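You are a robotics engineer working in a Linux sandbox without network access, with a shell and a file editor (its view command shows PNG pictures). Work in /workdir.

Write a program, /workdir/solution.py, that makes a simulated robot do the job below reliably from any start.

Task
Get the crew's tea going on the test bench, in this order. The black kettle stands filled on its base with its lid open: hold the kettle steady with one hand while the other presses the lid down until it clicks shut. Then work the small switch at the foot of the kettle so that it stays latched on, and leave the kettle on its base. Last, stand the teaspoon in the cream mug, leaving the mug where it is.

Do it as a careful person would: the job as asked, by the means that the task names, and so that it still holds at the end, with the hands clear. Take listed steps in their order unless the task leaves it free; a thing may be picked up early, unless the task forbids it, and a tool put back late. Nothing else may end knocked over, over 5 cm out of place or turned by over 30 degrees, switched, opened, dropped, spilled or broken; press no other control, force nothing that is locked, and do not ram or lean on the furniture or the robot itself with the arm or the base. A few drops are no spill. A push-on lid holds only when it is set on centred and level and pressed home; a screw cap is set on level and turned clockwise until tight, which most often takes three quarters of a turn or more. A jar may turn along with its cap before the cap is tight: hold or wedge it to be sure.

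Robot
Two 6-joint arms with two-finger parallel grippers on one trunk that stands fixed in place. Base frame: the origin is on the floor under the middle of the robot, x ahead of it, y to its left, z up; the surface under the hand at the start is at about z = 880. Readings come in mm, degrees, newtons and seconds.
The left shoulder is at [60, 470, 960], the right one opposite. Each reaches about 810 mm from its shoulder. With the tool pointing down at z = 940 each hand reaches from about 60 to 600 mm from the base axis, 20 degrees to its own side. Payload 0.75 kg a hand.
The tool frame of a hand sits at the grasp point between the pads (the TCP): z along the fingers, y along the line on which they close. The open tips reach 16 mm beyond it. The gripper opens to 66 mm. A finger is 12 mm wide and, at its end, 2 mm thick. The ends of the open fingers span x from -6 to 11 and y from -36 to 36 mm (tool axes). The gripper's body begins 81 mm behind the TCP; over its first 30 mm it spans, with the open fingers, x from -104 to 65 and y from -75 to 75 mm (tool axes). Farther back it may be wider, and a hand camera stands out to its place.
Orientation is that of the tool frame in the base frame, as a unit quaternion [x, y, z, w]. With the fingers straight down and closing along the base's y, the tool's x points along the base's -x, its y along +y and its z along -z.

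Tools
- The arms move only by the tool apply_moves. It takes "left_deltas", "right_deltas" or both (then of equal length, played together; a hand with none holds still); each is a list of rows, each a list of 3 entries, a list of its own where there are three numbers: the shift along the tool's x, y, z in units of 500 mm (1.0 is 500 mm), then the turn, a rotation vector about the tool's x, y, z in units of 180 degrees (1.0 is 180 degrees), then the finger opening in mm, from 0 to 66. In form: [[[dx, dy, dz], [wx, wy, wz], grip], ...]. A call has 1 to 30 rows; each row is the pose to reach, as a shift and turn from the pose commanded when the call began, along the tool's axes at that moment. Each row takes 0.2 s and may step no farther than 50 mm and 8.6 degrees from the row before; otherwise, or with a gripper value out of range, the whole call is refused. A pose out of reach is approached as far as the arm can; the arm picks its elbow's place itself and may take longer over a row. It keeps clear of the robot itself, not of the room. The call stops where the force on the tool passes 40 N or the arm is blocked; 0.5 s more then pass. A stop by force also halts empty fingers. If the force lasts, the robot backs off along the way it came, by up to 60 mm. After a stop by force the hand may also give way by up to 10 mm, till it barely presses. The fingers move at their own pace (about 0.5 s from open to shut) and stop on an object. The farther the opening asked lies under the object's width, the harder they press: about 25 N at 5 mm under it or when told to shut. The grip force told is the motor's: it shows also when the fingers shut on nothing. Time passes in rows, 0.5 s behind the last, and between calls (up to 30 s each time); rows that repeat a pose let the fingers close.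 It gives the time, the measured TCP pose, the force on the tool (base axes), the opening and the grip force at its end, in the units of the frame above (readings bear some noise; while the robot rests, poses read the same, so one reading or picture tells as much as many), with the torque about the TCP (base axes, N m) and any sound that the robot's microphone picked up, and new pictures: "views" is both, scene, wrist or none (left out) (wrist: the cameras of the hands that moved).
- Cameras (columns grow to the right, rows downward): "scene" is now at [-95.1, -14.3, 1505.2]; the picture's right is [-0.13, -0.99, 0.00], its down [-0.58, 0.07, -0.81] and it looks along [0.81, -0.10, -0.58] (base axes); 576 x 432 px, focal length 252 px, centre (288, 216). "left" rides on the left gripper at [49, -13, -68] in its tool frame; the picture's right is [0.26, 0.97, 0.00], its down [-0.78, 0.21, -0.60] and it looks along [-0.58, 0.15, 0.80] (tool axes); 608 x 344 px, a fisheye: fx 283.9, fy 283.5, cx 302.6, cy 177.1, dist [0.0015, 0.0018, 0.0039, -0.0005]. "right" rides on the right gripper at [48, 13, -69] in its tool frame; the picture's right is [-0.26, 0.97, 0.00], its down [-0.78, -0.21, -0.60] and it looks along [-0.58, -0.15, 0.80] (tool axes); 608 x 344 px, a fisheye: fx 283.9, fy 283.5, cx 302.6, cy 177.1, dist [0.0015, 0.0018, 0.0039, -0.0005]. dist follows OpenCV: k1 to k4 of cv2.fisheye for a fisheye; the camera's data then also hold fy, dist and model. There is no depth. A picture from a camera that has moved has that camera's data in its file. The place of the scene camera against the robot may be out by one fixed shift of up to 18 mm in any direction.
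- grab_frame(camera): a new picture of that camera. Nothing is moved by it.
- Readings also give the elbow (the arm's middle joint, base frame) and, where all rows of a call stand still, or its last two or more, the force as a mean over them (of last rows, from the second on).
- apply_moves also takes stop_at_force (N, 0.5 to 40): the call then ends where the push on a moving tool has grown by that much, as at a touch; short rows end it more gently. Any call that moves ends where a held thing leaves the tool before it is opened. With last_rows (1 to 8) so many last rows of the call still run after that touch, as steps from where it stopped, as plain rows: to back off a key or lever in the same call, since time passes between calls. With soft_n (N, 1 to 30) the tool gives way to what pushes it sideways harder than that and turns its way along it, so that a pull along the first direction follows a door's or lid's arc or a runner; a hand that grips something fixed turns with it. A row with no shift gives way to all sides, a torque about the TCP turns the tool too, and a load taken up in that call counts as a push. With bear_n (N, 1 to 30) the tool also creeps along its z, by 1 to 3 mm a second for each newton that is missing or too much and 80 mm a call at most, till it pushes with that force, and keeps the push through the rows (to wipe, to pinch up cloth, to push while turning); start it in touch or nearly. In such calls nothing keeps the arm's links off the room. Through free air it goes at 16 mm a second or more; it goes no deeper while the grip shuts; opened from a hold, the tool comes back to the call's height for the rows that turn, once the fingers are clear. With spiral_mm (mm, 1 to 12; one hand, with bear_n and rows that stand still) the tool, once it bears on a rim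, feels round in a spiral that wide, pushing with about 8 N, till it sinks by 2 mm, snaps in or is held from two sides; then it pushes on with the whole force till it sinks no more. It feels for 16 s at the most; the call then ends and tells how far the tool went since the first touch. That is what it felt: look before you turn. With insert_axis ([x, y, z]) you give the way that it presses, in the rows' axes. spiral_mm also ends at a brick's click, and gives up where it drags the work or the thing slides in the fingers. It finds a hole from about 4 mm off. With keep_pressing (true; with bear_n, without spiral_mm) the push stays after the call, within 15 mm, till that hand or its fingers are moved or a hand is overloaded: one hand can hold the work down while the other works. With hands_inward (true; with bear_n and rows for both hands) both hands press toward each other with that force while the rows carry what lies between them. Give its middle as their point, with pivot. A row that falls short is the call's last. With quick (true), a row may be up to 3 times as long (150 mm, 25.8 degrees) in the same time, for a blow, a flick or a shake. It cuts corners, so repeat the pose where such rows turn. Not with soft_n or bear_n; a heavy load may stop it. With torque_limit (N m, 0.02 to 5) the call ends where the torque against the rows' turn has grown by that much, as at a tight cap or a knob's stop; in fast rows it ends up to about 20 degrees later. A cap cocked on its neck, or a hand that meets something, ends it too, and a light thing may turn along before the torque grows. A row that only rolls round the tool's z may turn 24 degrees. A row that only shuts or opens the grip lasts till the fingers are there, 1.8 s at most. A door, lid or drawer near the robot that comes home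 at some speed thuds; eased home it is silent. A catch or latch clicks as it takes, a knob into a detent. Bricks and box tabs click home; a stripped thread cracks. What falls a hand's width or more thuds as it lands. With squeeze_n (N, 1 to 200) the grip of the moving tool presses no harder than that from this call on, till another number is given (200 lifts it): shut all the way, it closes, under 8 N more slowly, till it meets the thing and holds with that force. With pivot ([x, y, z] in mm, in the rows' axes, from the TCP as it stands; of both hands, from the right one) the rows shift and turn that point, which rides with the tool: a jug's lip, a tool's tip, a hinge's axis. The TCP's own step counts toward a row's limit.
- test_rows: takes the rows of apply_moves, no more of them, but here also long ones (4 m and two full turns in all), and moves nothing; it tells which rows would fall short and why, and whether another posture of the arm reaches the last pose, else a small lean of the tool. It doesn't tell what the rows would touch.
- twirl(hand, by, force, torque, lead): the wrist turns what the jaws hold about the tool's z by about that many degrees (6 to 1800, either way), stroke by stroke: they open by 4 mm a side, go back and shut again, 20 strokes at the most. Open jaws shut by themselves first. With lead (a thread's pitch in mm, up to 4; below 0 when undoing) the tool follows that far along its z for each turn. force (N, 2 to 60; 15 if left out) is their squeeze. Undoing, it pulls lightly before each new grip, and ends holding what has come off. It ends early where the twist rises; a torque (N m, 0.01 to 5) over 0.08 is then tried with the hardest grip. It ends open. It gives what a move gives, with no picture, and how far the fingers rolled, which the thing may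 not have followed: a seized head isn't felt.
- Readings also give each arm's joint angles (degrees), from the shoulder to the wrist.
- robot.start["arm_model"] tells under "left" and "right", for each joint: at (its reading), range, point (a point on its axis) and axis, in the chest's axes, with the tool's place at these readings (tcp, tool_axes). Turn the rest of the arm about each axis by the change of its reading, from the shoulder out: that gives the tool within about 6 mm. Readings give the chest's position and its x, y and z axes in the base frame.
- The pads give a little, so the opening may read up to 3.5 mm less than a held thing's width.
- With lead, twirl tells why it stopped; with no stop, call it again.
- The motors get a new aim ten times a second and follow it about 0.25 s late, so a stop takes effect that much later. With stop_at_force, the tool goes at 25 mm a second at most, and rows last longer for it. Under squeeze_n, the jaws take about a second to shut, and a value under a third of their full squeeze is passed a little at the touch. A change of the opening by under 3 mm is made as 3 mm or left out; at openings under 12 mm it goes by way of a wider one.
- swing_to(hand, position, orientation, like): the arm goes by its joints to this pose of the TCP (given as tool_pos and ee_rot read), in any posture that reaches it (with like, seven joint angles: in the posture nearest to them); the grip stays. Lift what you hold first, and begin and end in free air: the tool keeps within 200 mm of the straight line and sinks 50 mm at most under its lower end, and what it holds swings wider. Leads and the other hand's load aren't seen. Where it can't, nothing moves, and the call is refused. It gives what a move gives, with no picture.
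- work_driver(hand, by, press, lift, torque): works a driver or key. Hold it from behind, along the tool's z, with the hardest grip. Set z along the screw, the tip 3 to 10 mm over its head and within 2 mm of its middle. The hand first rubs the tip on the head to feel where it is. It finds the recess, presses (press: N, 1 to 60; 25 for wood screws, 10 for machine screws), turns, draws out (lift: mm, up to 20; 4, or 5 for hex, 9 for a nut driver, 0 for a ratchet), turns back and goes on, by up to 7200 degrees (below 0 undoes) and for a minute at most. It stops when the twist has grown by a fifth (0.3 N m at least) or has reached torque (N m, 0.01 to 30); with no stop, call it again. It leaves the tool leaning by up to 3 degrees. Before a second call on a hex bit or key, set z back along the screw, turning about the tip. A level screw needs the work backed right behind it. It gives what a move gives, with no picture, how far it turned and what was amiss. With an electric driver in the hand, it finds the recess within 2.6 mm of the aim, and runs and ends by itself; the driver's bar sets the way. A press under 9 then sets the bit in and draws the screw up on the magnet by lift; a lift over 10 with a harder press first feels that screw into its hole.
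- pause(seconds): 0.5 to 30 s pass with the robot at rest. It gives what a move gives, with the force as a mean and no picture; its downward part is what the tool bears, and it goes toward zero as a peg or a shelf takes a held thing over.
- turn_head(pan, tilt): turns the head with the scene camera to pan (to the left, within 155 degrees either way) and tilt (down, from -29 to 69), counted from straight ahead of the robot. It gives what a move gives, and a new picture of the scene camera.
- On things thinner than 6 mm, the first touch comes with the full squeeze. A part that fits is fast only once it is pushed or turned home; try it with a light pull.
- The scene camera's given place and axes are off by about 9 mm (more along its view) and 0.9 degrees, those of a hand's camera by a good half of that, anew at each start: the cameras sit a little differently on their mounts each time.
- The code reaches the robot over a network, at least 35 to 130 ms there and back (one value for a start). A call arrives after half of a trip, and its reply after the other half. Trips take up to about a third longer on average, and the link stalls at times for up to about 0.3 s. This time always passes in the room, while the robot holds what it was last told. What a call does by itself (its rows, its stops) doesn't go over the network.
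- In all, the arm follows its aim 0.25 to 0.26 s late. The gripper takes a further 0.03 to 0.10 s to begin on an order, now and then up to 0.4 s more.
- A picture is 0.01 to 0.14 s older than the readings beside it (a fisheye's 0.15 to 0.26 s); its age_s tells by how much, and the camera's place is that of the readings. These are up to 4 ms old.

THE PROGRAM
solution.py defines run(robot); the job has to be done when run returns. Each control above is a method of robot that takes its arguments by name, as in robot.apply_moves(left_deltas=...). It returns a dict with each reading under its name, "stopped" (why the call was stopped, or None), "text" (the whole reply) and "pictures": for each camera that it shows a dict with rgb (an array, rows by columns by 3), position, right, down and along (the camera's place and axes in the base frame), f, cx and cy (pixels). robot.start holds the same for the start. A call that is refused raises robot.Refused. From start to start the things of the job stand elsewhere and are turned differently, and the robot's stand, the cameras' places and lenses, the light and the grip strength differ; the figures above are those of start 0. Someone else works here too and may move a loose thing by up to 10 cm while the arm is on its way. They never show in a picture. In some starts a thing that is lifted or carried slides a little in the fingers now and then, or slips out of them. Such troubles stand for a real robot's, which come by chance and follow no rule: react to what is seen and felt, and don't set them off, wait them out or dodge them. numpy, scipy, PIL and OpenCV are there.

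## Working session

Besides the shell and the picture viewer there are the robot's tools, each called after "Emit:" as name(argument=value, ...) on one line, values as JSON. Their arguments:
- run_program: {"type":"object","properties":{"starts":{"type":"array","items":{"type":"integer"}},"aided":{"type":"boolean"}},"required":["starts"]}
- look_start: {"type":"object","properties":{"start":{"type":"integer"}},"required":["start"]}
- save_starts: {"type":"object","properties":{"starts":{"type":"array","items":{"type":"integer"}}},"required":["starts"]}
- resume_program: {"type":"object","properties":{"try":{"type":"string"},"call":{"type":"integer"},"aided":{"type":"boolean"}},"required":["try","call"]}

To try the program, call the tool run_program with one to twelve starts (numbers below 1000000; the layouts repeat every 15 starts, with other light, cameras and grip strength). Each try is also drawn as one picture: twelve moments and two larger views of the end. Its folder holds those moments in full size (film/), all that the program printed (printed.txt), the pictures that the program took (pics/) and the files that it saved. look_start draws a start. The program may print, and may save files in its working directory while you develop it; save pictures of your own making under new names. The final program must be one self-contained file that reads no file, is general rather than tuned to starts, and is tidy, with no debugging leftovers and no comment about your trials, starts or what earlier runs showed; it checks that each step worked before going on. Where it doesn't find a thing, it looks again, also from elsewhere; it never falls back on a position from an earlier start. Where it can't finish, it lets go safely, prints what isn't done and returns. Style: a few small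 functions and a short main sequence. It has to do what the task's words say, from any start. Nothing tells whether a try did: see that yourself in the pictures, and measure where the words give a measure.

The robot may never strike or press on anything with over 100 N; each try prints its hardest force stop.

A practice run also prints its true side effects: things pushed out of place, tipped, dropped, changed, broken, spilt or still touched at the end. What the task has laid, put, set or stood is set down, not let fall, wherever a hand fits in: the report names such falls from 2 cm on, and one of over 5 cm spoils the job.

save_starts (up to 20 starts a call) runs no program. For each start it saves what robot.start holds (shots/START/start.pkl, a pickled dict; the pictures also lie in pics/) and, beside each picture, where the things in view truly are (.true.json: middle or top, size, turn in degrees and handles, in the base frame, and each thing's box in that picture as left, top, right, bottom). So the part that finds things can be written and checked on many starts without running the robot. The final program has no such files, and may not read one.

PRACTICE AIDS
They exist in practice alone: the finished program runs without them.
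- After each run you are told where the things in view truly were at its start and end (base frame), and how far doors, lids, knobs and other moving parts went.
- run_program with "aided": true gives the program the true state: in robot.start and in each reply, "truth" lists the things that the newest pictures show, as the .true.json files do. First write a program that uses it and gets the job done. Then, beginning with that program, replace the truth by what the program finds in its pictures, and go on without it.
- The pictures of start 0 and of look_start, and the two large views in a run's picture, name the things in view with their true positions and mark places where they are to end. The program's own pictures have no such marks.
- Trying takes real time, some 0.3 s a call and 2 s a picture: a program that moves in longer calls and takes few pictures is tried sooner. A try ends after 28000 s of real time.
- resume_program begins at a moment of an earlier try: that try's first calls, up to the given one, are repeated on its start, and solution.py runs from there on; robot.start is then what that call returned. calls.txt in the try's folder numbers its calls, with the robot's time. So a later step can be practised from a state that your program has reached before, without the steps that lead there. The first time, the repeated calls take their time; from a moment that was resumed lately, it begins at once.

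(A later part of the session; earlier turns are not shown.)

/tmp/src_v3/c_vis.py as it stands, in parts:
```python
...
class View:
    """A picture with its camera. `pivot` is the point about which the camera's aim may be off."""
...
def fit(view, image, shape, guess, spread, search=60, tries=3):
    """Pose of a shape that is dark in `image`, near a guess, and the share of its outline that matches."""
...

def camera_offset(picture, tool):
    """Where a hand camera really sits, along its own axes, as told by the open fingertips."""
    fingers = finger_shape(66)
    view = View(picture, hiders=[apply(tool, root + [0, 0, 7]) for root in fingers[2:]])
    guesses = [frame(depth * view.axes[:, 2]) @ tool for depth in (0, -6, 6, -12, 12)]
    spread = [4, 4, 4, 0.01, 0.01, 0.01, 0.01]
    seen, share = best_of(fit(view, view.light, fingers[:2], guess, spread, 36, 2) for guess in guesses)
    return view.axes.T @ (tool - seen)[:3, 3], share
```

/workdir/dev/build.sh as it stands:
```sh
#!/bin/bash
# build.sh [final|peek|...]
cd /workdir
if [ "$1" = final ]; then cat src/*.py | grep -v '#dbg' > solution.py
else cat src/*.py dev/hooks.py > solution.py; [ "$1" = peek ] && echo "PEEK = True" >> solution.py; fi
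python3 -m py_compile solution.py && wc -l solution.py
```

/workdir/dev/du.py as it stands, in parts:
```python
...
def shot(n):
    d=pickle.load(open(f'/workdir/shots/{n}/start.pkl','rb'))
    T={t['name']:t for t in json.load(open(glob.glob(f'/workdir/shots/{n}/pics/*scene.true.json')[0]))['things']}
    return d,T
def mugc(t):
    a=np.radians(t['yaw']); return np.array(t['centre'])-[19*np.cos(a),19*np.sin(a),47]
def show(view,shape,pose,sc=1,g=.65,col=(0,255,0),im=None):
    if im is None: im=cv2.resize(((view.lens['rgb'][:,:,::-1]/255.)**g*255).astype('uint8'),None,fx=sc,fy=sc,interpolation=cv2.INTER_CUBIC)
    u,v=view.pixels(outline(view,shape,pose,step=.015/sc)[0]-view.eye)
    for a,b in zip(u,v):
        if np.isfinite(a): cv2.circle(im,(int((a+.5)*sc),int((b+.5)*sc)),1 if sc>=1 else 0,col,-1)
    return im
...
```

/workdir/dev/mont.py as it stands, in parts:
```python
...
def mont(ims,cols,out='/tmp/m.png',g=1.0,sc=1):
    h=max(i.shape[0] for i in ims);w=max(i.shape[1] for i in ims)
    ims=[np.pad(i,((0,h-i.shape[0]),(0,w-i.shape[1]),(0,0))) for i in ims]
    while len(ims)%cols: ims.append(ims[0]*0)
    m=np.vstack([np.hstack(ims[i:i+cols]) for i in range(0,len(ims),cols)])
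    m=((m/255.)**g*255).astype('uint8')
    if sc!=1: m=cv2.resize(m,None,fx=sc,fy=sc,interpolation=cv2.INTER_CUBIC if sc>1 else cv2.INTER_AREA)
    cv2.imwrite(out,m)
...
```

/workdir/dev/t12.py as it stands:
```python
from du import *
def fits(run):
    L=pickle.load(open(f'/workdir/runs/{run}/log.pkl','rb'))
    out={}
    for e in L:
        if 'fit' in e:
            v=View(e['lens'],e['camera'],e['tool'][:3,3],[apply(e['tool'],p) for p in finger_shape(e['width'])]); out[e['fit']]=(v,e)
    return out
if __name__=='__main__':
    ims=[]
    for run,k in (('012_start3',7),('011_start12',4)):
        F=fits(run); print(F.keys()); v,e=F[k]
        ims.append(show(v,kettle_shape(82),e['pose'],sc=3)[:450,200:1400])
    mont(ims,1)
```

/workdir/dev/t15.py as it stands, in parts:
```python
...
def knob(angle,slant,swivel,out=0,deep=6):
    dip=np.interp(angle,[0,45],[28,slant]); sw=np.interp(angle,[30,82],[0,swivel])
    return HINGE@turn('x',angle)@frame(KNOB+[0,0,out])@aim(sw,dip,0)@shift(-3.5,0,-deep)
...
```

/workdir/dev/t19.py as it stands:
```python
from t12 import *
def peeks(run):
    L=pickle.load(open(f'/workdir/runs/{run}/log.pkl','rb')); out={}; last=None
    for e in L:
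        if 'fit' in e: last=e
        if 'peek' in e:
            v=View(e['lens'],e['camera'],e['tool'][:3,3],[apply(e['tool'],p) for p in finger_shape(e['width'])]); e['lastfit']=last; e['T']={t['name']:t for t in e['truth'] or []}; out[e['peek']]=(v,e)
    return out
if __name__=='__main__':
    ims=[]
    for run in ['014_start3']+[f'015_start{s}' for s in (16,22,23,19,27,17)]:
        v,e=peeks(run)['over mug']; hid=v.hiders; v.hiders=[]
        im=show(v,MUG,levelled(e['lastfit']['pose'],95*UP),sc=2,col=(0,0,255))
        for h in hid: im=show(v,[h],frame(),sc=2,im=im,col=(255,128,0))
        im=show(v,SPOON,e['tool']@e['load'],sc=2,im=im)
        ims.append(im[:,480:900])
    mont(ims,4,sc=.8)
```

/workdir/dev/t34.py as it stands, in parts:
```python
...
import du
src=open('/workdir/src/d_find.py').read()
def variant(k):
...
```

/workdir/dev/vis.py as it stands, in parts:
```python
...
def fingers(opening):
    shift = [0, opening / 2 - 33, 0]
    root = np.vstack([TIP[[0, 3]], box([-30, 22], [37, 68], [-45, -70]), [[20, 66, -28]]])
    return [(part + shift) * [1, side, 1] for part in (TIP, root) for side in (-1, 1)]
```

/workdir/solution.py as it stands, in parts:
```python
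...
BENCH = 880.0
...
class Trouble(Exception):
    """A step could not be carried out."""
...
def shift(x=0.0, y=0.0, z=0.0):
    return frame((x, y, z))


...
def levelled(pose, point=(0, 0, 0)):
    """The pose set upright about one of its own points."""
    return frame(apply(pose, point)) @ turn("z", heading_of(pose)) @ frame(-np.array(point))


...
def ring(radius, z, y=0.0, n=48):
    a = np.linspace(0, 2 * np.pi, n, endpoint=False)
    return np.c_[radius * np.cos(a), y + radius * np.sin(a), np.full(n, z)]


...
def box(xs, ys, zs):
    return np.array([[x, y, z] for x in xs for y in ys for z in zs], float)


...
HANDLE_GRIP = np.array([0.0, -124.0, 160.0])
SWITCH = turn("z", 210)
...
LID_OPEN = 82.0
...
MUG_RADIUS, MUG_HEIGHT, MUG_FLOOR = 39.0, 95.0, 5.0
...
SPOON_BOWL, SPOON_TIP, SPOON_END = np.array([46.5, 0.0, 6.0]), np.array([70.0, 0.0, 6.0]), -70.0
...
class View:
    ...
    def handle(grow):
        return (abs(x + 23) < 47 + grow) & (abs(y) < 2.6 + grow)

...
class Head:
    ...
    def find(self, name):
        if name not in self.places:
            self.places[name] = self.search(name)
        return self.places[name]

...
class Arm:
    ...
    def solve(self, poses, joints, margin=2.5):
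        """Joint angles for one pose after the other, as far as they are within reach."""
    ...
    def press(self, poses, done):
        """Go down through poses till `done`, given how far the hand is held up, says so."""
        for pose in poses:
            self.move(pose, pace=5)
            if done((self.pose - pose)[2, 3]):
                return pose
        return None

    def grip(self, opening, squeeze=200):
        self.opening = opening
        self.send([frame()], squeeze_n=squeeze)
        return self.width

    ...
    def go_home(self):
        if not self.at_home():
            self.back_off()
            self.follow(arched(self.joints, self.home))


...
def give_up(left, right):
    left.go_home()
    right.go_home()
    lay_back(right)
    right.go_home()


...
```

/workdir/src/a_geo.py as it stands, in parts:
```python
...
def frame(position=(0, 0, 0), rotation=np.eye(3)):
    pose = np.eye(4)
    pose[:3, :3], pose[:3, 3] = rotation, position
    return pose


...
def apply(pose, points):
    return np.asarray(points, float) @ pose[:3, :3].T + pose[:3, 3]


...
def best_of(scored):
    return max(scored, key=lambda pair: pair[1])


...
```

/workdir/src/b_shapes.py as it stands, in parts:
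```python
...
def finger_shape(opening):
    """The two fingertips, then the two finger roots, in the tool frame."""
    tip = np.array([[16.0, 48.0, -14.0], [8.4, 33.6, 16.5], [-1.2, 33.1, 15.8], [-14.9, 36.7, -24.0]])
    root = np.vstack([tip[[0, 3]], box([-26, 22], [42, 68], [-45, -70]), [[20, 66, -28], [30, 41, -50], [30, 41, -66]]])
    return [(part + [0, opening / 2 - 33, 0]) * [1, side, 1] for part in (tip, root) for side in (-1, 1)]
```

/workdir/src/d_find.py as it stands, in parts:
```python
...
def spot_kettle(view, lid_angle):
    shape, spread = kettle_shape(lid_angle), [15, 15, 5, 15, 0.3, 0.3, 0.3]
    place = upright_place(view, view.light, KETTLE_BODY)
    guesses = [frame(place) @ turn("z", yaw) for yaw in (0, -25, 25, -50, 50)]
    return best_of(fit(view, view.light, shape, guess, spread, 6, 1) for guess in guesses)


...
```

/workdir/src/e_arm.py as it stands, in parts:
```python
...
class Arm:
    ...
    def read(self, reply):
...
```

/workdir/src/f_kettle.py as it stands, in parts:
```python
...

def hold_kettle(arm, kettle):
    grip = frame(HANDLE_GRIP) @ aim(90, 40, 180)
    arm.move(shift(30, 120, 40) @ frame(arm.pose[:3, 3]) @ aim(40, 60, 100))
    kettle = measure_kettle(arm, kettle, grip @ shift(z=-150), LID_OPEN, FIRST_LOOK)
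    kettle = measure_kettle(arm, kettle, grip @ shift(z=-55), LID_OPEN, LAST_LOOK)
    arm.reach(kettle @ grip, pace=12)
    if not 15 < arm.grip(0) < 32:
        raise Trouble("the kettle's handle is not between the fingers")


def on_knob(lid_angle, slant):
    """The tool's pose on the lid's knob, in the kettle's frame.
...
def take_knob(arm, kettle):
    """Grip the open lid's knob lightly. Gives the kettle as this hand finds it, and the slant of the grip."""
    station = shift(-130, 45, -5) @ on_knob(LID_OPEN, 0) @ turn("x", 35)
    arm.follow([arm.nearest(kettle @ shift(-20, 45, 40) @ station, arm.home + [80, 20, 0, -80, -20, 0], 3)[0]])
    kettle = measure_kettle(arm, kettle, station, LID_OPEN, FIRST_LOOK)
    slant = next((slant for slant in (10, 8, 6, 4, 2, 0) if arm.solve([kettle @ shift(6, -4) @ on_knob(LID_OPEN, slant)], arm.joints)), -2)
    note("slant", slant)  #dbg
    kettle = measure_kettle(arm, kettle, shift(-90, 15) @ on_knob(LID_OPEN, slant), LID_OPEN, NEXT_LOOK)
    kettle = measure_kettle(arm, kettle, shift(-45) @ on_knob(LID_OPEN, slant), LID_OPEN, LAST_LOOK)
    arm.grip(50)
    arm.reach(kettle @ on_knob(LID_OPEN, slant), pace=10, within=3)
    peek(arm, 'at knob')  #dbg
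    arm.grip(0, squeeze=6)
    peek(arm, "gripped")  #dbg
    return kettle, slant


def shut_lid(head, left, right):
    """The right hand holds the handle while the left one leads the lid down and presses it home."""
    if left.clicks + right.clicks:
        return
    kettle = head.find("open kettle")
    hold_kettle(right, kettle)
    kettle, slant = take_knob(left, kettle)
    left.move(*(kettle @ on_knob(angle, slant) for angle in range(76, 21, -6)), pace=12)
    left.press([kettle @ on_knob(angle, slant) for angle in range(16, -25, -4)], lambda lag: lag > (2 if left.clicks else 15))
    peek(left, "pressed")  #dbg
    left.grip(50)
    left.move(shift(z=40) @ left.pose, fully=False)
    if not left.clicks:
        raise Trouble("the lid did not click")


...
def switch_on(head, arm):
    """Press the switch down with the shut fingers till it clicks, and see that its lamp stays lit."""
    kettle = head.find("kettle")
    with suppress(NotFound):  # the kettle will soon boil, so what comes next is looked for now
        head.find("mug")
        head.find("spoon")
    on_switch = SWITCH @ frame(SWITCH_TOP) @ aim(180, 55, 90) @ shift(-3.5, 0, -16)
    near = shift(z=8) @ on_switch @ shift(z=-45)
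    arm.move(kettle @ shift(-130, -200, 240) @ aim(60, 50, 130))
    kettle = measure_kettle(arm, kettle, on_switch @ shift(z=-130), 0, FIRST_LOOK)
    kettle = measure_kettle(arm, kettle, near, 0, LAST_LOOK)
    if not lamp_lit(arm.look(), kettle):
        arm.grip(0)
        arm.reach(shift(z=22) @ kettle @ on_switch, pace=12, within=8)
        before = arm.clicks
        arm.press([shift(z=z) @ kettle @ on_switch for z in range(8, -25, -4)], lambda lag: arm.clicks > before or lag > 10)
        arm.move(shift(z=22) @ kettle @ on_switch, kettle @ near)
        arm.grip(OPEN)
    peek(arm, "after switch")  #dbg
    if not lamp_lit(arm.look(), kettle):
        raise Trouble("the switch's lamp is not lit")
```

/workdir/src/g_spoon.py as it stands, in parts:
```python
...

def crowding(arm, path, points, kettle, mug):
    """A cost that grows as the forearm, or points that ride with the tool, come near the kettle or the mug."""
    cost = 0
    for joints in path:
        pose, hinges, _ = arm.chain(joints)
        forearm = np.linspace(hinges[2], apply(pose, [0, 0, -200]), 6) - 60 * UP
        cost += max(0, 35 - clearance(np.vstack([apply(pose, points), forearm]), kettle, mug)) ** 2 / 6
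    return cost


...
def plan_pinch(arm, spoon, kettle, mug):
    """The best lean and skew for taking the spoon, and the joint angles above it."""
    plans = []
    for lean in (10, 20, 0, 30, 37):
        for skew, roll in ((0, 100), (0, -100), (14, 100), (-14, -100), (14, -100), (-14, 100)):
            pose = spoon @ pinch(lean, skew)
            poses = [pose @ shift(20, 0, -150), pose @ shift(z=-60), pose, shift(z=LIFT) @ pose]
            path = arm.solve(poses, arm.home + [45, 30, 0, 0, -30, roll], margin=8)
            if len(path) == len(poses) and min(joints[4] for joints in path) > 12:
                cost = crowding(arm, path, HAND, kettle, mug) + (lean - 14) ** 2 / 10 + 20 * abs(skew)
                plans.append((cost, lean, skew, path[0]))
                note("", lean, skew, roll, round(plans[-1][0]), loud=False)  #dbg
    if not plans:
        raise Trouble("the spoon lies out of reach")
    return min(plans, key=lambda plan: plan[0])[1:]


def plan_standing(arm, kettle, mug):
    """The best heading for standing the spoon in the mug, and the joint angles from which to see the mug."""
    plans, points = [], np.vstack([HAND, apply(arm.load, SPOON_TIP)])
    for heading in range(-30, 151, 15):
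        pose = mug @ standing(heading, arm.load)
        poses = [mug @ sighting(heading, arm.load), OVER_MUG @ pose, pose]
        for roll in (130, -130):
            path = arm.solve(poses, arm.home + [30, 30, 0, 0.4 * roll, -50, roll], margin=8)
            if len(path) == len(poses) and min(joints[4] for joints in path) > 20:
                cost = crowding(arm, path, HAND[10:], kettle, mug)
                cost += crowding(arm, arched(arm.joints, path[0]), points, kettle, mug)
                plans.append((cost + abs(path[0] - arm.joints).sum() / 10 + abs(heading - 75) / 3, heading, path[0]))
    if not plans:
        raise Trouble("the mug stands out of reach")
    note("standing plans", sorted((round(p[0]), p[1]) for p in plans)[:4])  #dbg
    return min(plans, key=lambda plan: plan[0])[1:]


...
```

Emit:
save_starts(starts=[520,521,522,523,524,525,526,527,528,529,530,531,532,533,534,535,536,537,538,539])

```text
shots/520: start.pkl, pics/000_scene.true.json, pics/000_right.true.json, pics/000_left.true.json
shots/521: start.pkl, pics/000_scene.true.json, pics/000_right.true.json, pics/000_left.true.json
shots/522: start.pkl, pics/000_scene.true.json, pics/000_right.true.json, pics/000_left.true.json
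shots/523: start.pkl, pics/000_scene.true.json, pics/000_right.true.json, pics/000_left.true.json
shots/524: start.pkl, pics/000_scene.true.json, pics/000_right.true.json, pics/000_left.true.json
shots/525: start.pkl, pics/000_scene.true.json, pics/000_right.true.json, pics/000_left.true.json
shots/526: start.pkl, pics/000_scene.true.json, pics/000_right.true.json, pics/000_left.true.json
shots/527: start.pkl, pics/000_scene.true.json, pics/000_right.true.json, pics/000_left.true.json
shots/528: start.pkl, pics/000_scene.true.json, pics/000_right.true.json, pics/000_left.true.json
shots/529: start.pkl, pics/000_scene.true.json, pics/000_right.true.json, pics/000_left.true.json
shots/530: start.pkl, pics/000_scene.true.json, pics/000_right.true.json, pics/000_left.true.json
shots/531: start.pkl, pics/000_scene.true.json, pics/000_right.true.json, pics/000_left.true.json
shots/532: start.pkl, pics/000_scene.true.json, pics/000_right.true.json, pics/000_left.true.json
shots/533: start.pkl, pics/000_scene.true.json, pics/000_right.true.json, pics/000_left.true.json
shots/534: start.pkl, pics/000_scene.true.json, pics/000_right.true.json, pics/000_left.true.json
shots/535: start.pkl, pics/000_scene.true.json, pics/000_right.true.json, pics/000_left.true.json
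shots/536: start.pkl, pics/000_scene.true.json, pics/000_right.true.json, pics/000_left.true.json
shots/537: start.pkl, pics/000_scene.true.json, pics/000_right.true.json, pics/000_left.true.json
shots/538: start.pkl, pics/000_scene.true.json, pics/000_right.true.json, pics/000_left.true.json
shots/539: start.pkl, pics/000_scene.true.json, pics/000_right.true.json, pics/000_left.true.json
```

```bash
cd /workdir/dev; cat > t39.py <<'E'
from t19 import *
from multiprocessing import Pool
def job(s):
    d,T=shot(s); o=[s]
    for side in ('left','right'):
        tool=frame(d[side+'_tool_pos'],Rot.from_quat(d[side+'_ee_rot']).as_matrix())
        c,sh=camera_offset(d['pictures'][side],tool); o+=[c.round().astype(int),round(float(sh),2)]
    v=View(d['pictures']['scene'])
    k=T['kettle']['centre']
    for f,t in ((lambda v:spot_kettle(v,82),[k[0],k[1]+31]),(spot_mug,mugc(T['mug'])[:2]),(spot_spoon,T['teaspoon']['centre'][:2] if 'teaspoon' in T else [0,0])):
        p,m=f(v); o+=[f'{np.linalg.norm(p[:2,3]-t):.0f}/{m:.2f}']
    o+=[int(np.median(d['pictures']['scene']['rgb'])), int(d['pictures']['scene']['f'])]
    return o
if __name__=='__main__':
    for r in Pool(2).map(job,range(500,540)): print(*r)
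E
OMP_NUM_THREADS=1 python3 t39.py
```

```text
500 [ 0 -4  8] 0.97 [-3  2 -1] 0.96 19/0.94 30/0.96 26/0.79 104 252
501 [-3 -1 -3] 0.93 [ 1  1 -7] 0.96 17/0.97 22/0.96 19/0.78 89 246
502 [-7 -1  6] 0.9 [-6  1 -9] 0.79 6/0.95 12/0.96 8/0.70 117 277
503 [ 0  0 -6] 0.9 [ 1  0 -7] 0.96 18/0.95 24/0.92 19/0.60 99 231
504 [ 4  5 -3] 0.97 [ -1   2 -13] 0.67 22/0.95 34/1.00 26/0.79 97 215
505 [ 3 -3 -5] 0.97 [-2  3  8] 0.99 4/0.94 14/0.93 11/0.80 117 273
506 [-3 -6 -3] 0.88 [ 0  4 -1] 1.0 14/0.93 23/1.00 18/0.68 99 245
507 [ 0 -1  3] 0.94 [-2  2  4] 1.0 8/0.93 2/1.00 6/0.80 82 278
508 [ 0 -1 -9] 0.91 [-3 -1  0] 0.97 10/0.94 9/0.96 6/0.74 108 216
509 [-8  5  1] 0.71 [ 1  0 -5] 0.97 10/0.90 8/0.97 6/0.56 103 286
510 [ 1  2 -9] 1.0 [-1 -5  8] 1.0 11/0.96 7/1.00 11/0.79 91 258
511 [ 9 -2 -1] 0.91 [-1 -1  9] 1.0 8/0.93 7/0.97 4/0.69 93 252
512 [ 1  1 -5] 0.99 [  1  -3 -15] 0.8 6/0.93 7/1.00 6/0.77 89 279
513 [ 3 -3  4] 1.0 [-1 -3 -8] 0.95 14/0.95 30/0.96 21/0.66 99 250
514 [ 9  4 -1] 0.75 [1 1 2] 1.0 5/0.96 12/0.93 16/0.76 94 229
515 [ 1  4 -2] 0.97 [ 2 -5  8] 0.99 9/0.95 15/0.96 13/0.72 111 247
516 [4 2 9] 1.0 [-1 -1 -3] 0.99 14/0.95 18/0.97 16/0.74 102 253
517 [-6  2 11] 0.93 [-1  4 -3] 0.96 27/0.91 37/0.96 31/0.65 114 265
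518 [ 3  8 -4] 0.73 [ 3 -1  2] 0.94 11/0.96 6/0.89 9/0.64 103 296
519 [-2 -1  4] 0.99 [ 0  0 14] 1.0 5/0.94 6/1.00 2/0.80 93 218
520 [ 4  2 -4] 0.97 [  6   5 -10] 0.78 12/0.92 31/0.93 22/0.83 100 246
521 [ 5 -2 -6] 0.96 [ 0 -1 -5] 0.79 18/0.98 10/1.00 15/0.75 100 280
522 [-1 -4  3] 0.95 [ 2 -3  0] 0.95 14/0.95 28/1.00 27/0.87 96 247
523 [-3  2  2] 0.97 [-4 -4 -1] 0.94 6/0.95 5/0.93 9/0.80 97 253
524 [ 4 -2 -2] 0.96 [-1 -2 -4] 0.99 4/0.97 10/0.97 6/0.57 82 290
525 [-3  3  1] 0.95 [ 1 -1  9] 0.99 5/0.96 4/1.00 6/0.80 99 299
526 [ 2  1 -6] 0.97 [ 3  3 -1] 0.96 7/0.95 8/0.93 4/0.63 96 231
527 [ 5  1 -2] 0.97 [-2  0 -2] 1.0 13/0.95 25/0.92 23/0.79 101 297
528 [3 2 3] 1.0 [ 3  1 -1] 0.99 34/0.96 40/0.96 30/0.68 93 237
529 [1 2 6] 0.98 [ 1 -1  6] 1.0 1/0.96 10/0.93 14/0.74 102 218
530 [-3  0 14] 0.78 [ 0 -4 -5] 0.92 15/0.93 14/0.93 13/0.78 103 219
531 [-3 -3 -6] 0.91 [-4 -2  0] 0.98 24/0.85 33/0.96 27/0.72 96 266
532 [-1 -5 -1] 0.96 [ -4   9 -10] 0.78 9/0.95 15/0.89 15/0.68 122 270
533 [  1   2 -10] 0.96 [ 1 -2 -1] 1.0 17/0.96 32/0.92 23/0.58 109 255
534 [ 1  5 -2] 0.98 [ 2 -3  7] 0.97 9/0.95 15/1.00 12/0.79 88 241
535 [-2  3  5] 0.98 [3 2 5] 0.99 11/0.94 9/0.96 8/0.70 99 258
536 [ 5 -3  1] 0.94 [ 0 -1 -7] 0.98 9/0.95 12/1.00 8/0.67 105 224
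537 [-6  3  0] 0.74 [ 1  2 -2] 1.0 22/0.93 32/1.00 24/0.81 97 258
538 [ 0 -5  7] 0.93 [ 1  1 -7] 0.97 4/0.97 6/0.93 2/0.81 117 290
539 [  7   1 -14] 0.81 [ 0 -3  2] 1.0 5/0.93 9/0.97 10/0.59 86 224
```

```bash
cd /workdir/dev; cat > t40.py <<'E'
from t19 import *
ims=[]
for s,side in ((504,'right'),(509,'left'),(514,'left'),(518,'left'),(537,'left'),(532,'right'),(520,'right'),(502,'right'),(521,'right'),(530,'left')):
    d,T=shot(s); tool=frame(d[side+'_tool_pos'],Rot.from_quat(d[side+'_ee_rot']).as_matrix()); pic=d['pictures'][side]
    c,sh=camera_offset(pic,tool); fingers=finger_shape(66)
    v=View(pic,c,hiders=[apply(tool, root + [0, 0, 7]) for root in fingers[2:]])
    im=show(v,fingers[:2],tool,sc=1.3,col=(0,0,255))
    sp=[4, 4, 4, 0.01, 0.01, 0.01, 0.01]
    seen,sh2=best_of(fit(v,v.light,fingers[:2],frame(dz*v.axes[:,2])@tool,sp,12,2) for dz in (0,-4,4))
    c2=c+v.axes.T@(tool-seen)[:3,3]; print(s,c,round(sh,2),c2,round(sh2,2))
    im=show(v,fingers[:2],seen,sc=1.3,im=im); ims.append(im[70:300])
mont(ims,2)
E
python3 t40.py
```

```text
504 [ -0.6   1.8 -13.4] 0.67 [ -0.6   2.  -13.7] 1.0
509 [-7.9  4.8  0.8] 0.71 [-7.9  5.   0.6] 0.95
514 [ 9.3  4.  -0.6] 0.75 [ 9.3  4.  -0.7] 0.98
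518 [ 2.8  7.7 -3.6] 0.73 [ 2.7  7.9 -3.7] 0.98
537 [-6.1  3.   0.4] 0.74 [-6.2  3.2  0. ] 1.0
532 [-3.9  9.  -9.6] 0.78 [ -4.    9.4 -10. ] 0.99
520 [ 5.6  5.1 -9.6] 0.78 [  5.6   5.4 -10.1] 1.0
502 [-5.8  0.9 -9.1] 0.79 [-5.8  1.1 -9.3] 1.0
521 [ 0.5 -1.1 -4.6] 0.79 [  2.2   0.6 -11.6] 0.98
530 [-3.1  0.1 14.3] 0.78 [-3.2  0.1 14.4] 0.72
```

View /tmp/m.png

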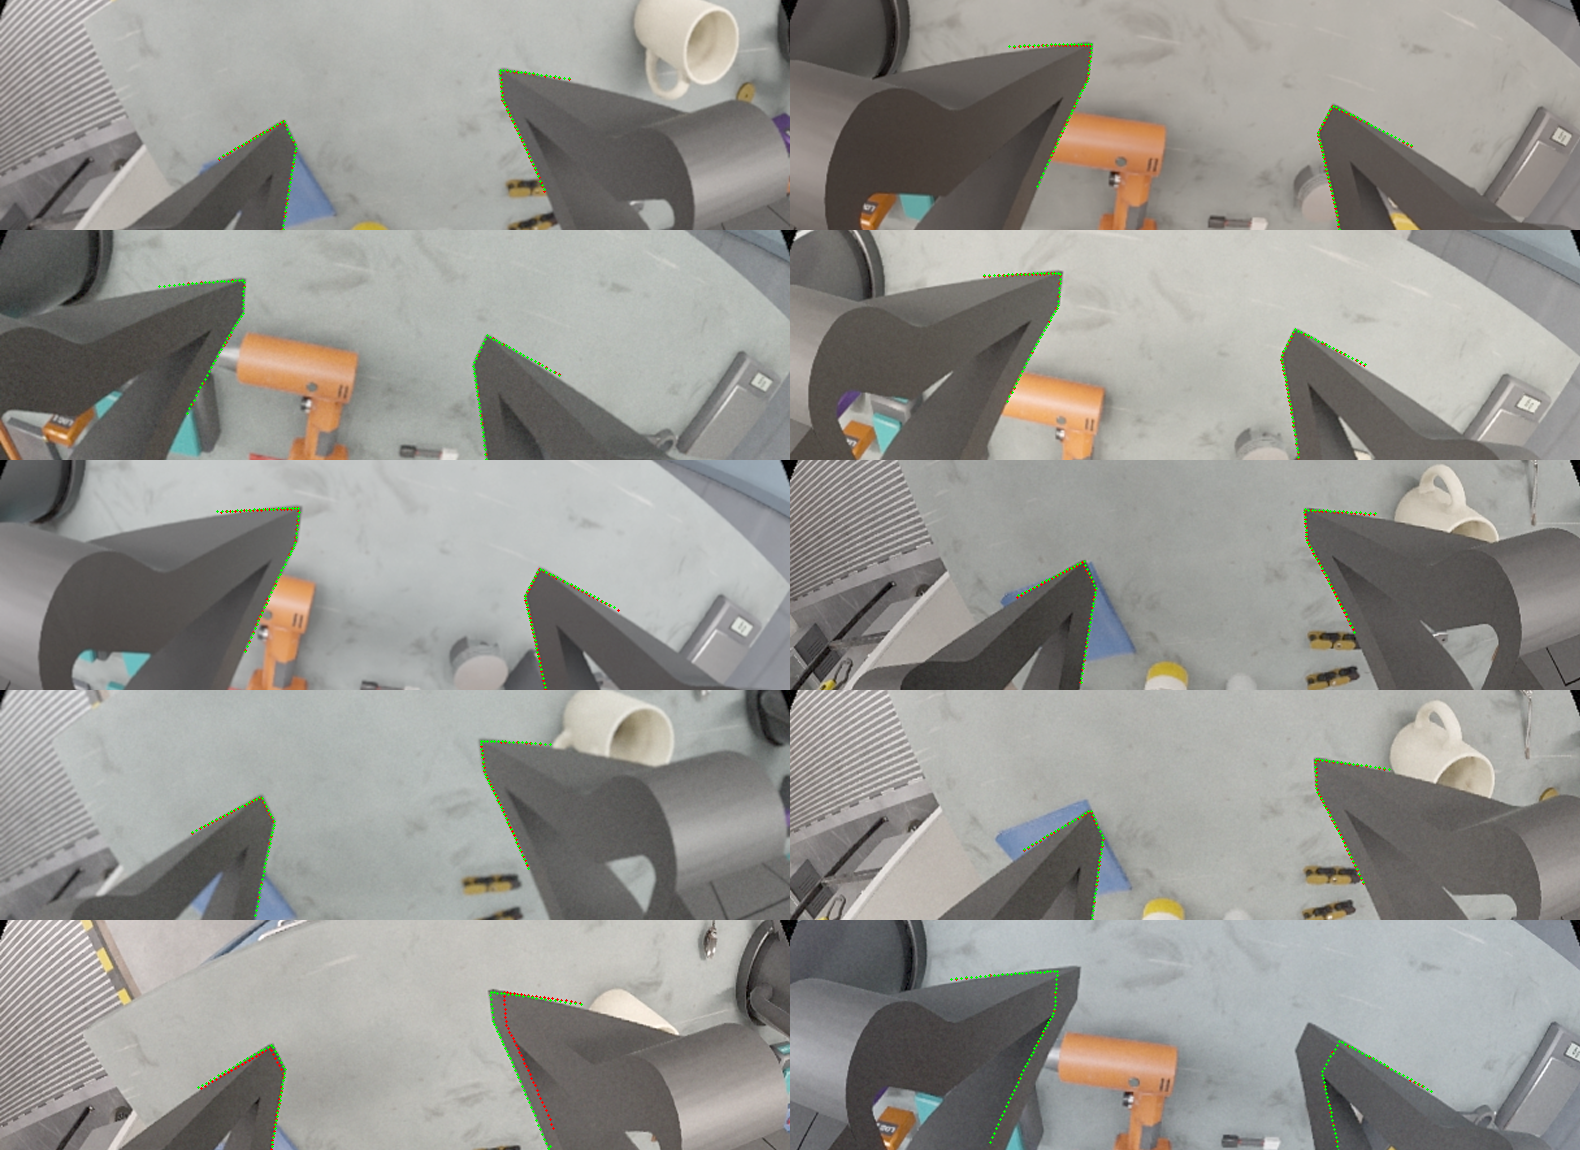

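```bash
cd /workdir && python3 - <<'E'
p='src/c_vis.py'; s=open(p).read()
old=s[s.index('def camera_offset'):]
new='''def camera_offset(picture, tool):
    """Where a hand camera really sits, along its own axes, as told by the open fingertips."""
    fingers = finger_shape(66)
    roots = [apply(tool, root + [0, 0, 7]) for root in fingers[2:]]

    def improved(offset, search):
        view = View(picture, offset, hiders=roots)
        seen, match = fit(view, view.light / 3, fingers[:2], tool, [6, 6, 6, 0.01, 0.01, 0.01, 0.01], search, 2)
        return offset + view.axes.T @ (tool - seen)[:3, 3], match

    return best_of(improved(improved([0, 0, depth], 48)[0], 3) for depth in range(-15, 16, 5))


'''
open('/tmp/old_cam.py','w').write(old.replace('def camera_offset','def old_offset'))
open(p,'w').write(s.replace(old,new))
E
cd dev; cat > t41.py <<'E'
from t19 import *
import os
from multiprocessing import Pool
exec(open('/tmp/old_cam.py').read())
def job(a):
    s,side=a; d,T=shot(s)
    tool=frame(d[side+'_tool_pos'],Rot.from_quat(d[side+'_ee_rot']).as_matrix()); t=time.time()
    c,sh=camera_offset(d['pictures'][side],tool); t=time.time()-t
    return s,side,c,sh,*old_offset(d['pictures'][side],tool),t
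if __name__=='__main__':
    R=Pool(2).map(job,[(int(s),side) for s in os.listdir('/workdir/shots') for side in ('left','right')])
    for r in R:
        if np.linalg.norm(r[2]-r[4])>1.2 or r[3]<.88: print(*[round(x,2) if isinstance(x,float) else x for x in r])
    print(len(R),np.mean([r[-1] for r in R]),np.std([r[2] for r in R],0),np.mean([r[2] for r in R],0))
E
OMP_NUM_THREADS=1 python3 t41.py
```

```text
521 right [  2.2   0.8 -12. ] 1.0 [ 0.5 -1.1 -4.6] 0.79 1.1
530 left [-2.3  7.3 -5.7] 0.96 [-3.1  0.1 14.3] 0.78 1.24
0 left [ 0.8  7.1 -7.6] 1.0 [3.  4.5 1.5] 0.8 1.26
50 left [-3.8  8.9 -7.9] 0.97 [-6.6  3.   6.5] 0.75 1.18
28 left [-8.   2.2  1.1] 0.99 [-5.8  0.4  7.6] 0.81 1.24
190 1.1860684093676115 [3.2 3.3 6.2] [ 0.1  0.1 -0.3]
```

```bash
cd /workdir; awk '$2>30 && $2<48' runs/023_start108/calls.txt | tr '\n' ';'; grep -E "mv l|!!" runs/023_start108/notes.txt | cut -c1-110 | sed -n 5,16p; cat > dev/e7.py <<'E'

def run(robot):
    def T():
        r=robot.grab_frame(camera="scene")
        return [x["now"] for x in r.get("truth",[]) if x["name"]=="kettle lid"]
    print(T())
    R=Rot.from_quat(robot.start["left_ee_rot"]).as_matrix()
    r=robot.apply_moves(left_deltas=[[[0,0,0],[0,0,0],50]]); print(T(),r.get("heard"))
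    r=robot.apply_moves(left_deltas=[[(R.T@[0,0,15*i]/500).tolist(),[0,0,0],50] for i in range(1,8)]); print(T(),r.get("heard"))
    r=robot.pause(seconds=3); print(T(),r.get("heard"))
E
dev/build.sh; cat dev/e7.py >> solution.py
```

```text
17 30.9 s apply_moves;18 33.6 s apply_moves;19 38.6 s apply_moves;20 39.8 s apply_moves;21 40.9 s apply_moves;22 42.1 s apply_moves;23 43.2 s apply_moves;24 44.4 s apply_moves;25 45.7 s apply_moves;26 46.7 s apply_moves;27 47.8 s apply_moves;   mv l t 38.60 [ 514.3   50.8 1144.6] err [-0.3  1.3 -2.6] 1.10 f [  9.3 -16.1   4. ] w 23.30 q [ 59.  34.  5
   mv l t 39.80 [ 515.1   54.8 1140.2] err [ 0.3 -0.1 -0.9] 0.20 f [ 10.  -18.5   6. ] w 23.30 q [ 58.  33.  5
   mv l t 40.90 [ 515.3   58.  1135.8] err [ 0.3 -0.2 -0.9] 0.50 f [  8.4 -15.7   3.3] w 23.30 q [ 58.  31.  5
   mv l t 42.10 [ 515.7   60.8 1131.5] err [ 0.6 -0.3 -0.6] 0.10 f [ 13.9 -21.7   5.7] w 23.30 q [ 57.  30.  5
   mv l t 43.20 [ 515.8   63.6 1126.2] err [ 0.5 -0.1 -1.1] 0.20 f [ 15.6 -22.    6.3] w 23.30 q [ 56.  29.  5
  !! left 44.40 click None
   mv l t 44.40 [ 515.7   65.2 1124.1] err [ 0.2 -0.9  1.7] 0.80 f [ 16.2 -22.3   7.1] w 23.70 q [ 55.  28.  5
   mv l t 45.70 [ 513.9   67.3 1123.2] err [-1.5 -0.7  6.2] 0.80 f [ 11.4 -13.7   2.8] w 23.30 q [ 55.  26.  6
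   mv l t 47.80 [ 512.    69.3 1164.3] err [-0.7  2.1  6.2] 0.50 f [-11.9  16.8  -8.4] w 50.30 q [ 55.  26.  5
   mv l t 51.40 [ 425.7   70.3 1205.6] err [ 1.6 -2.7 -6.1] 1.00 f [ 10.9 -18.5   8.2] w 65.90 q [ 64.  17.  5
  !! right 92.70 click None
1019 solution.py
```

Emit:
resume_program(try="023_start108", call=19, aided=true)

```text
start 108: the program ran to its end; ended at 45 s after 7 calls; force stops 0; side effects: kettle is still touched; picture: runs/029_start108/film.png
truly, at the start (base frame, mm): kettle middle [520.0, 19.0, 994.0], turned -90.0 degrees; kettle lid middle [521.0, -3.0, 1152.0], turned to 81.7 degrees (shut 0.0, open 82.0); kettle switch middle [423.0, -5.0, 918.0], turned to 0.0 degrees (shut 0.0, open 14.0); teaspoon middle [386.0, -207.0, 887.0], turned -64.0 degrees; mug middle [547.0, -329.0, 927.0], turned -82.0 degrees
truly, at the end (base frame, mm): kettle middle [521.0, 20.0, 994.0], turned -90.0 degrees; kettle lid middle [522.0, 48.0, 1095.0], turned to -0.0 degrees (shut 0.0, open 82.0); kettle switch middle [425.0, -5.0, 918.0], turned to 0.0 degrees (shut 0.0, open 14.0); teaspoon middle [386.0, -207.0, 887.0], turned -64.0 degrees; mug middle [547.0, -329.0, 927.0], turned -82.0 degrees; kettle base middle [520.0, 50.0, 891.0], turned -90.0 degrees; data logger middle [710.0, 20.0, 919.0], turned -82.0 degrees; used brake pad middle [721.0, -130.0, 883.0], turned -102.0 degrees; data logger middle [800.0, 20.0, 919.0], turned -90.0 degrees; brake pad middle [801.0, -120.0, 884.0], turned -85.0 degrees; tool battery pack middle [730.0, 140.0, 911.0], turned -95.0 degrees; fairing fastener middle [690.0, -314.0, 886.0], turned -62.0 degrees; fairing fastener middle [750.0, -302.0, 886.0], turned -76.0 degrees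; tool battery pack middle [730.0, 240.0, 911.0], turned -86.0 degrees; gauge power switch middle [918.0, -160.0, 1012.0], turned to 0.0 degrees (shut 0.0, open 90.0); chain link middle [726.0, -419.0, 890.0], turned to -0.0 degrees (shut -50.0, open 50.0)
truly, parts that move: kettle lid turns from 0 (shut) to 82 (open) degrees: 81.7 at the start, -0 to 81.8 on the way, -0 at the end; kettle switch turns from 0 (shut) to 14 (open) degrees: 0 at the start, 0 to 0 on the way, 0 at the end; chain link turns from -50 (shut) to 50 (open) degrees: -0 at the start, -0 to -0 on the way, -0 at the end; gauge power switch turns from 0 (shut) to 90 (open) degrees: 0 at the start, 0 to 0 on the way, 0 at the end; chain link turns from -50 (shut) to 50 (open) degrees: -0 at the start, -0 to -0 on the way, -0 at the end; chain link turns from -50 (shut) to 50 (open) degrees: -0 at the start, -0 to -0 on the way, -0 at the end; download button slides from 0 (shut) to 4 (open) mm: -0 at the start, -0 to -0 on the way, -0 at the end
[]
[-0.0] click
[-0.0] None
[-0.0] None
```

```bash
cd /workdir && python3 - <<'E'
def sub(p,*pairs):
    s=open(p).read()
    for a,b in pairs:
        assert a in s,(p,a)
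        s=s.replace(a,b)
    open(p,'w').write(s)
sub('src/f_kettle.py',
('''def hold_kettle(arm, kettle):
''','''def hold_kettle(arm, kettle):
    """Grip the handle. Gives the kettle as this hand finds it."""
'''),
('''        raise Trouble("the kettle's handle is not between the fingers")
''','''        raise Trouble("the kettle's handle is not between the fingers")
    return levelled(kettle, HANDLE_GRIP)
'''),
('''    """Grip the open lid's knob lightly. Gives the kettle as this hand finds it, and the slant of the grip."""
''','''    """Shut the fingers lightly on the open lid's knob. Gives the kettle as this hand finds it, and the slant."""
'''),
('''    slant = next((slant for slant in (10, 8, 6, 4, 2, 0) if arm.solve([kettle @ shift(6, -4) @ on_knob(LID_OPEN, slant)], arm.joints)), -2)
''','''    for slant in range(10, -3, -2):
        if arm.solve([kettle @ shift(6, -4) @ on_knob(LID_OPEN, slant)], arm.joints):
            break
'''),
('''    if left.clicks + right.clicks:
        return
    kettle = head.find("open kettle")
    hold_kettle(right, kettle)
''','''    left.go_home()
    if left.clicks + right.clicks:
        return
    kettle = hold_kettle(right, head.find("open kettle"))
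'''),
('''    left.press([kettle @ on_knob(angle, slant) for angle in range(16, -25, -4)], lambda lag: lag > (2 if left.clicks else 15))
''','''    way_home = [kettle @ on_knob(angle, slant) for angle in range(16, -25, -4)]
    left.press(way_home, lambda lag: lag > (2 if left.clicks else 15))
'''),
('''        before = arm.clicks
        arm.press([shift(z=z) @ kettle @ on_switch for z in range(8, -25, -4)], lambda lag: arm.clicks > before or lag > 10)
''','''        before, way_down = arm.clicks, [shift(z=z) @ kettle @ on_switch for z in range(8, -25, -4)]
        arm.press(way_down, lambda lag: arm.clicks > before or lag > 10)
'''))
E
dev/build.sh final; awk 'length>120{print FILENAME": "FNR": "length}' solution.py; awk 'length>120' solution.py; python3 -m pyflakes solution.py 2>&1 | head
```

```text
945 solution.py
solution.py: 326: 121
solution.py: 653: 124
solution.py: 658: 124
solution.py: 660: 124
    return -0.5 * cv2.GaussianBlur(cv2.morphologyEx(np.minimum(marks, 1), cv2.MORPH_CLOSE, np.ones((3, 3))), (0, 0), 0.7)
                  box([-104, -60, -20, 20, 65], [-75, -25, 25, 75], [-81, -115]), ring(50, -160, n=8), ring(50, -215, n=8)])
    posts = [(kettle, 90, 30), (kettle, 75, 245), (kettle @ shift(y=-100), 38, 210), (kettle @ SWITCH @ shift(112), 20, 45),
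    return min(np.maximum(np.linalg.norm(points[:, :2] - foot[:2, 3], axis=1) - radius, points[:, 2] - BENCH - height).min()
python3.13: No module named pyflakes
```

```bash
cd /workdir && python3 - <<'E'
def sub(p,*pairs):
    s=open(p).read()
    for a,b in pairs:
        assert a in s,(p,a)
        s=s.replace(a,b)
    open(p,'w').write(s)
sub('src/d_find.py',
('''    return -0.5 * cv2.GaussianBlur(cv2.morphologyEx(np.minimum(marks, 1), cv2.MORPH_CLOSE, np.ones((3, 3))), (0, 0), 0.7)
''','''    marks = cv2.morphologyEx(np.minimum(marks, 1), cv2.MORPH_CLOSE, np.ones((3, 3)))
    return -0.5 * cv2.GaussianBlur(marks, (0, 0), 0.7)
'''))
s=open('src/g_spoon.py').read()
old=s[s.index('HAND = '):s.index('def crowding')]
new='''FINGERS = box([-5, 10], [-16, 16], [16])
HAND = np.vstack([box([-25, 22], [-48, 0, 48], [-40]), box([-104, -60, -20, 20, 65], [-75, -25, 25, 75], [-81, -115]),
                  ring(50, -160, n=8), ring(50, -215, n=8)])


def clearance(points, kettle, mug):
    """Least distance of points from the kettle and from the mug, whichever way its handle stands."""
    posts = [(kettle, 90, 30), (kettle, 75, 245), (kettle @ shift(y=-100), 38, 210),
             (kettle @ SWITCH @ shift(112), 20, 45), (mug, MUG_RADIUS, MUG_HEIGHT), (mug, 72, 80)]
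    heights = points[:, 2] - BENCH
    return min(np.maximum(np.linalg.norm(points[:, :2] - foot[:2, 3], axis=1) - radius, heights - height).min()
               for foot, radius, height in posts)


'''
sub('src/g_spoon.py',(old,new),
('crowding(arm, path, HAND, kettle, mug) + (lean - 14) ** 2 / 10 + 20 * abs(skew)\n                plans.append((cost, lean','crowding(arm, path, np.vstack([FINGERS, HAND]), kettle, mug)\n                plans.append((cost + (lean - 14) ** 2 / 10 + 20 * abs(skew), lean'),
('np.vstack([HAND, apply(arm.load, SPOON_TIP)])','np.vstack([FINGERS, HAND, apply(arm.load, SPOON_TIP)])'),
('HAND[10:]','HAND[6:]'))
E
dev/build.sh final; awk 'length>120' solution.py; sed -n '/the spoon$/,/the job$/p' solution.py | sed -n 1,290p | awk 'NR>100'
```

```text
948 solution.py


def search_spoon(arm, guess):
    """The spoon's pose by the hand's camera, even if it has been moved."""
    view = arm.look()
    rough, match = spot_spoon(view, guess[:2, 3], (160, 160))
    if match < (0.25 if gap(rough, guess)[0] < 50 else 0.4):
        raise Trouble("the hand's camera does not show the spoon")
    return measure_spoon(arm, view, rough, 12)


def pinch_spoon(arm, spoon, grasp):
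    """Close in on the handle, lower the fingertips till they feel the bench, and shut them."""
    arm.reach(spoon @ grasp @ shift(z=-55), within=8)
    spoon = measure_spoon(arm, arm.look(), spoon, 36)
    arm.opening = 38
    arm.reach(shift(z=13) @ spoon @ grasp, pace=18, within=6)
    pose = measure_spoon(arm, arm.look(), spoon, 24) @ grasp
    arm.opening = 24
    arm.move(shift(z=6) @ pose, pace=5)
    pressed = arm.press([shift(z=z) @ pose for z in range(2, -24, -4)], lambda lag: lag > 3)
    if pressed is None:
        raise Trouble("the bench was not felt")
    arm.send([np.linalg.inv(pressed) @ arm.pose] * 2)
    if not EMPTY < arm.grip(0) < 12:
        raise Trouble("the spoon is not between the fingers")


def lift_spoon(arm, load):
    """Lift the spoon. If the fingers have rolled it on its side, its bowl points aside: see which way."""
    arm.load, arm.taken_from = load, arm.joints
    arm.move(shift(z=LIFT) @ arm.pose, pace=20)
    check_load(arm)
    if arm.width < FLAT:
        view = arm.look()

        def match(way):
            rolled = frame(PINCH_AT + 7.4 * UP) @ turn("y", -5.3) @ turn("x", 90 * way) @ turn("y", 9.4)
            guess = arm.pose @ load @ rolled @ frame(-PINCH_AT - 4.5 * UP)
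            return fit(view, not_metal(view), SPOON[1:3], guess, [1, 1, 1, 0.5, 0.5, 0.5, 0.5], 6, 1)[1]

        arm.load = load @ swung(8.6 * max((1, -1), key=match), -6)


def take_spoon(arm, spoon, kettle, mug):
    """Pick the spoon up, anew if it is moved, missed or lost."""
    arm.back_off()
    for _ in range(5):
        lean, skew, above = plan_pinch(arm, spoon, kettle, mug)
        arm.opening = OPEN
        arm.follow(arched(arm.joints, above))
        planned, spoon = spoon, search_spoon(arm, spoon)
        distance, angle = gap(planned, spoon)
        if distance > 45 or angle > 15:
            continue
        try:
            pinch_spoon(arm, spoon, pinch(lean, skew))
            return lift_spoon(arm, np.linalg.inv(pinch(lean, 0)))
        except Trouble as trouble:
            if arm.load is not None:
                raise
            print(trouble)
            arm.grip(38)
            arm.move(spoon @ pinch(lean, skew) @ shift(z=-120), fully=False)
    raise Trouble("the spoon could not be picked up")


def lay_back(arm):
    """Put a held spoon down where it was taken."""
    if arm.load is not None:
        place = arm.chain(arm.taken_from)[0]
        arm.follow(arched(arm.joints, arm.nearest(shift(z=LIFT) @ place, arm.taken_from, 1)[0]))
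        arm.move(shift(z=6) @ place, pace=14)
        arm.grip(34)
        arm.load = None


def check_load(arm):
    if arm.load is None:
        raise Trouble("the spoon has slipped from the fingers")


def measure_load(arm, view):
    """How the spoon has swung in the fingers: through the gap between them, its bowl is a glittering patch."""
    check_load(arm)
    if arm.width < FLAT:
        return arm.load
    glitter = np.minimum(abs(cv2.Laplacian(cv2.GaussianBlur(view.colour[..., 1], (0, 0), 1), cv2.CV_32F)) / 0.04, 1)
    side = np.sign(apply(np.linalg.inv(arm.pose @ arm.load), view.eye)[1])
    strips = SPOON_BOWL + box([-16, -8, 0, 8, 16, 36, 42, 48], -side * np.arange(-3, 19, 1.5), [0]).reshape(8, -1, 3)

    def match(load):
        seen = np.nan_to_num(view.sample(glitter, apply(arm.pose @ load, strips) - view.eye))
        on_bowl, past_tip = seen[:5].mean(0), seen[5:].mean(0)
        return np.convolve(on_bowl - past_tip, np.full(5, 0.2), "valid").max()

    loads = [arm.load @ swung(0, down) for down in range(-15, 31)]
    load, score = best_of((load, match(load) - gap(load, arm.load)[1] / 100) for load in loads)
    return load if score > 0.6 else arm.load


def measure_mug(arm, view, guess):
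    mug, match = fit(view, view.not_cream, MUG, guess, [20, 20, 15, 0.01, 2, 2, 2], search=90, tries=4)
    if match < 0.6:
        raise Trouble("the hand's camera does not show the mug where it should be")
    return levelled(mug, MUG_HEIGHT * UP)


def mug_below(view, mug, spoon):
    """Whether the mug's colour shows past the fingers and the spoon, where its mouth should be."""
    mouth = apply(mug, lathe(*((radius, MUG_HEIGHT) for radius in range(4, 48, 2)))) - view.eye
    for part in view.hiders + [apply(spoon, part) for part in SPOON]:
        mouth = mouth[(unit(mouth) @ cone(part - view.eye)[1].T).max(1) > 0]
    yellow = cv2.GaussianBlur(view.colour[..., 1] - view.colour[..., 2], (0, 0), 1.5)
    seen = view.sample(yellow - np.median(yellow), mouth)
    return np.sum(seen > 0.07) >= np.isfinite(seen).sum() // 30


def spoon_shows(view, mug):
    """Whether a thin line crosses the mug's far inside wall."""
    away = np.degrees(np.arctan2(*(mug[:3, 3] - view.eye)[1::-1]))
    wall = [ring(MUG_RADIUS - 4, z, n=200)[60:141] for z in range(62, 88, 3)]
    shade = view.sample(view.colour[..., 1], apply(frame(mug[:3, 3]) @ turn("z", away - 180), wall) - view.eye)
    lines = np.nan_to_num(abs(2 * shade[:, 4:-4] - shade[:, :-8] - shade[:, 8:]))
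    return np.median(lines.max(1)) > 0.16


def carry_over_mug(arm, kettle, mug):
    """Bring the spoon upright over the mug. Gives the mug, and the tool's pose for standing the spoon in it."""
    heading, joints = plan_standing(arm, kettle, mug)
    arm.follow(arched(arm.joints, joints))
    mug = measure_mug(arm, arm.look(), mug)
    for again in range(3):
        arm.reach(mug @ sighting(heading, arm.load), within=8)
        view = arm.look()
        before, mug = mug, measure_mug(arm, view, mug)
        pose = mug @ standing(heading, measure_load(arm, view))
        arm.reach(OVER_MUG @ pose, within=4)
        check_load(arm)
        if again and gap(before, mug)[0] < 12 or mug_below(arm.look(), mug, arm.pose @ arm.load):
            return mug, pose
    raise Trouble("the mug does not stay under the spoon")


def stand_spoon(head, arm):
    kettle, mug = head.find("kettle"), head.find("mug")
    if arm.load is None:
        take_spoon(arm, head.find("spoon"), kettle, mug)
    mug, pose = carry_over_mug(arm, kettle, mug)
    try:
        arm.move(pose, pace=12)
    except Trouble:
        if arm.load is not None:  # else it may have slid into the mug, which is looked at below
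            raise
    arm.grip(30)
    arm.load = None
    arm.move(shift(z=50) @ arm.pose @ shift(z=-75), pace=18, fully=False)
    arm.grip(OPEN)
    view = arm.look()
    if not spoon_shows(view, measure_mug(arm, view, mug)):
        raise Trouble("the spoon does not show in the mug")
    arm.move(arm.pose @ shift(z=-80), fully=False)


# ---------------------------------------------------------------- the job
```

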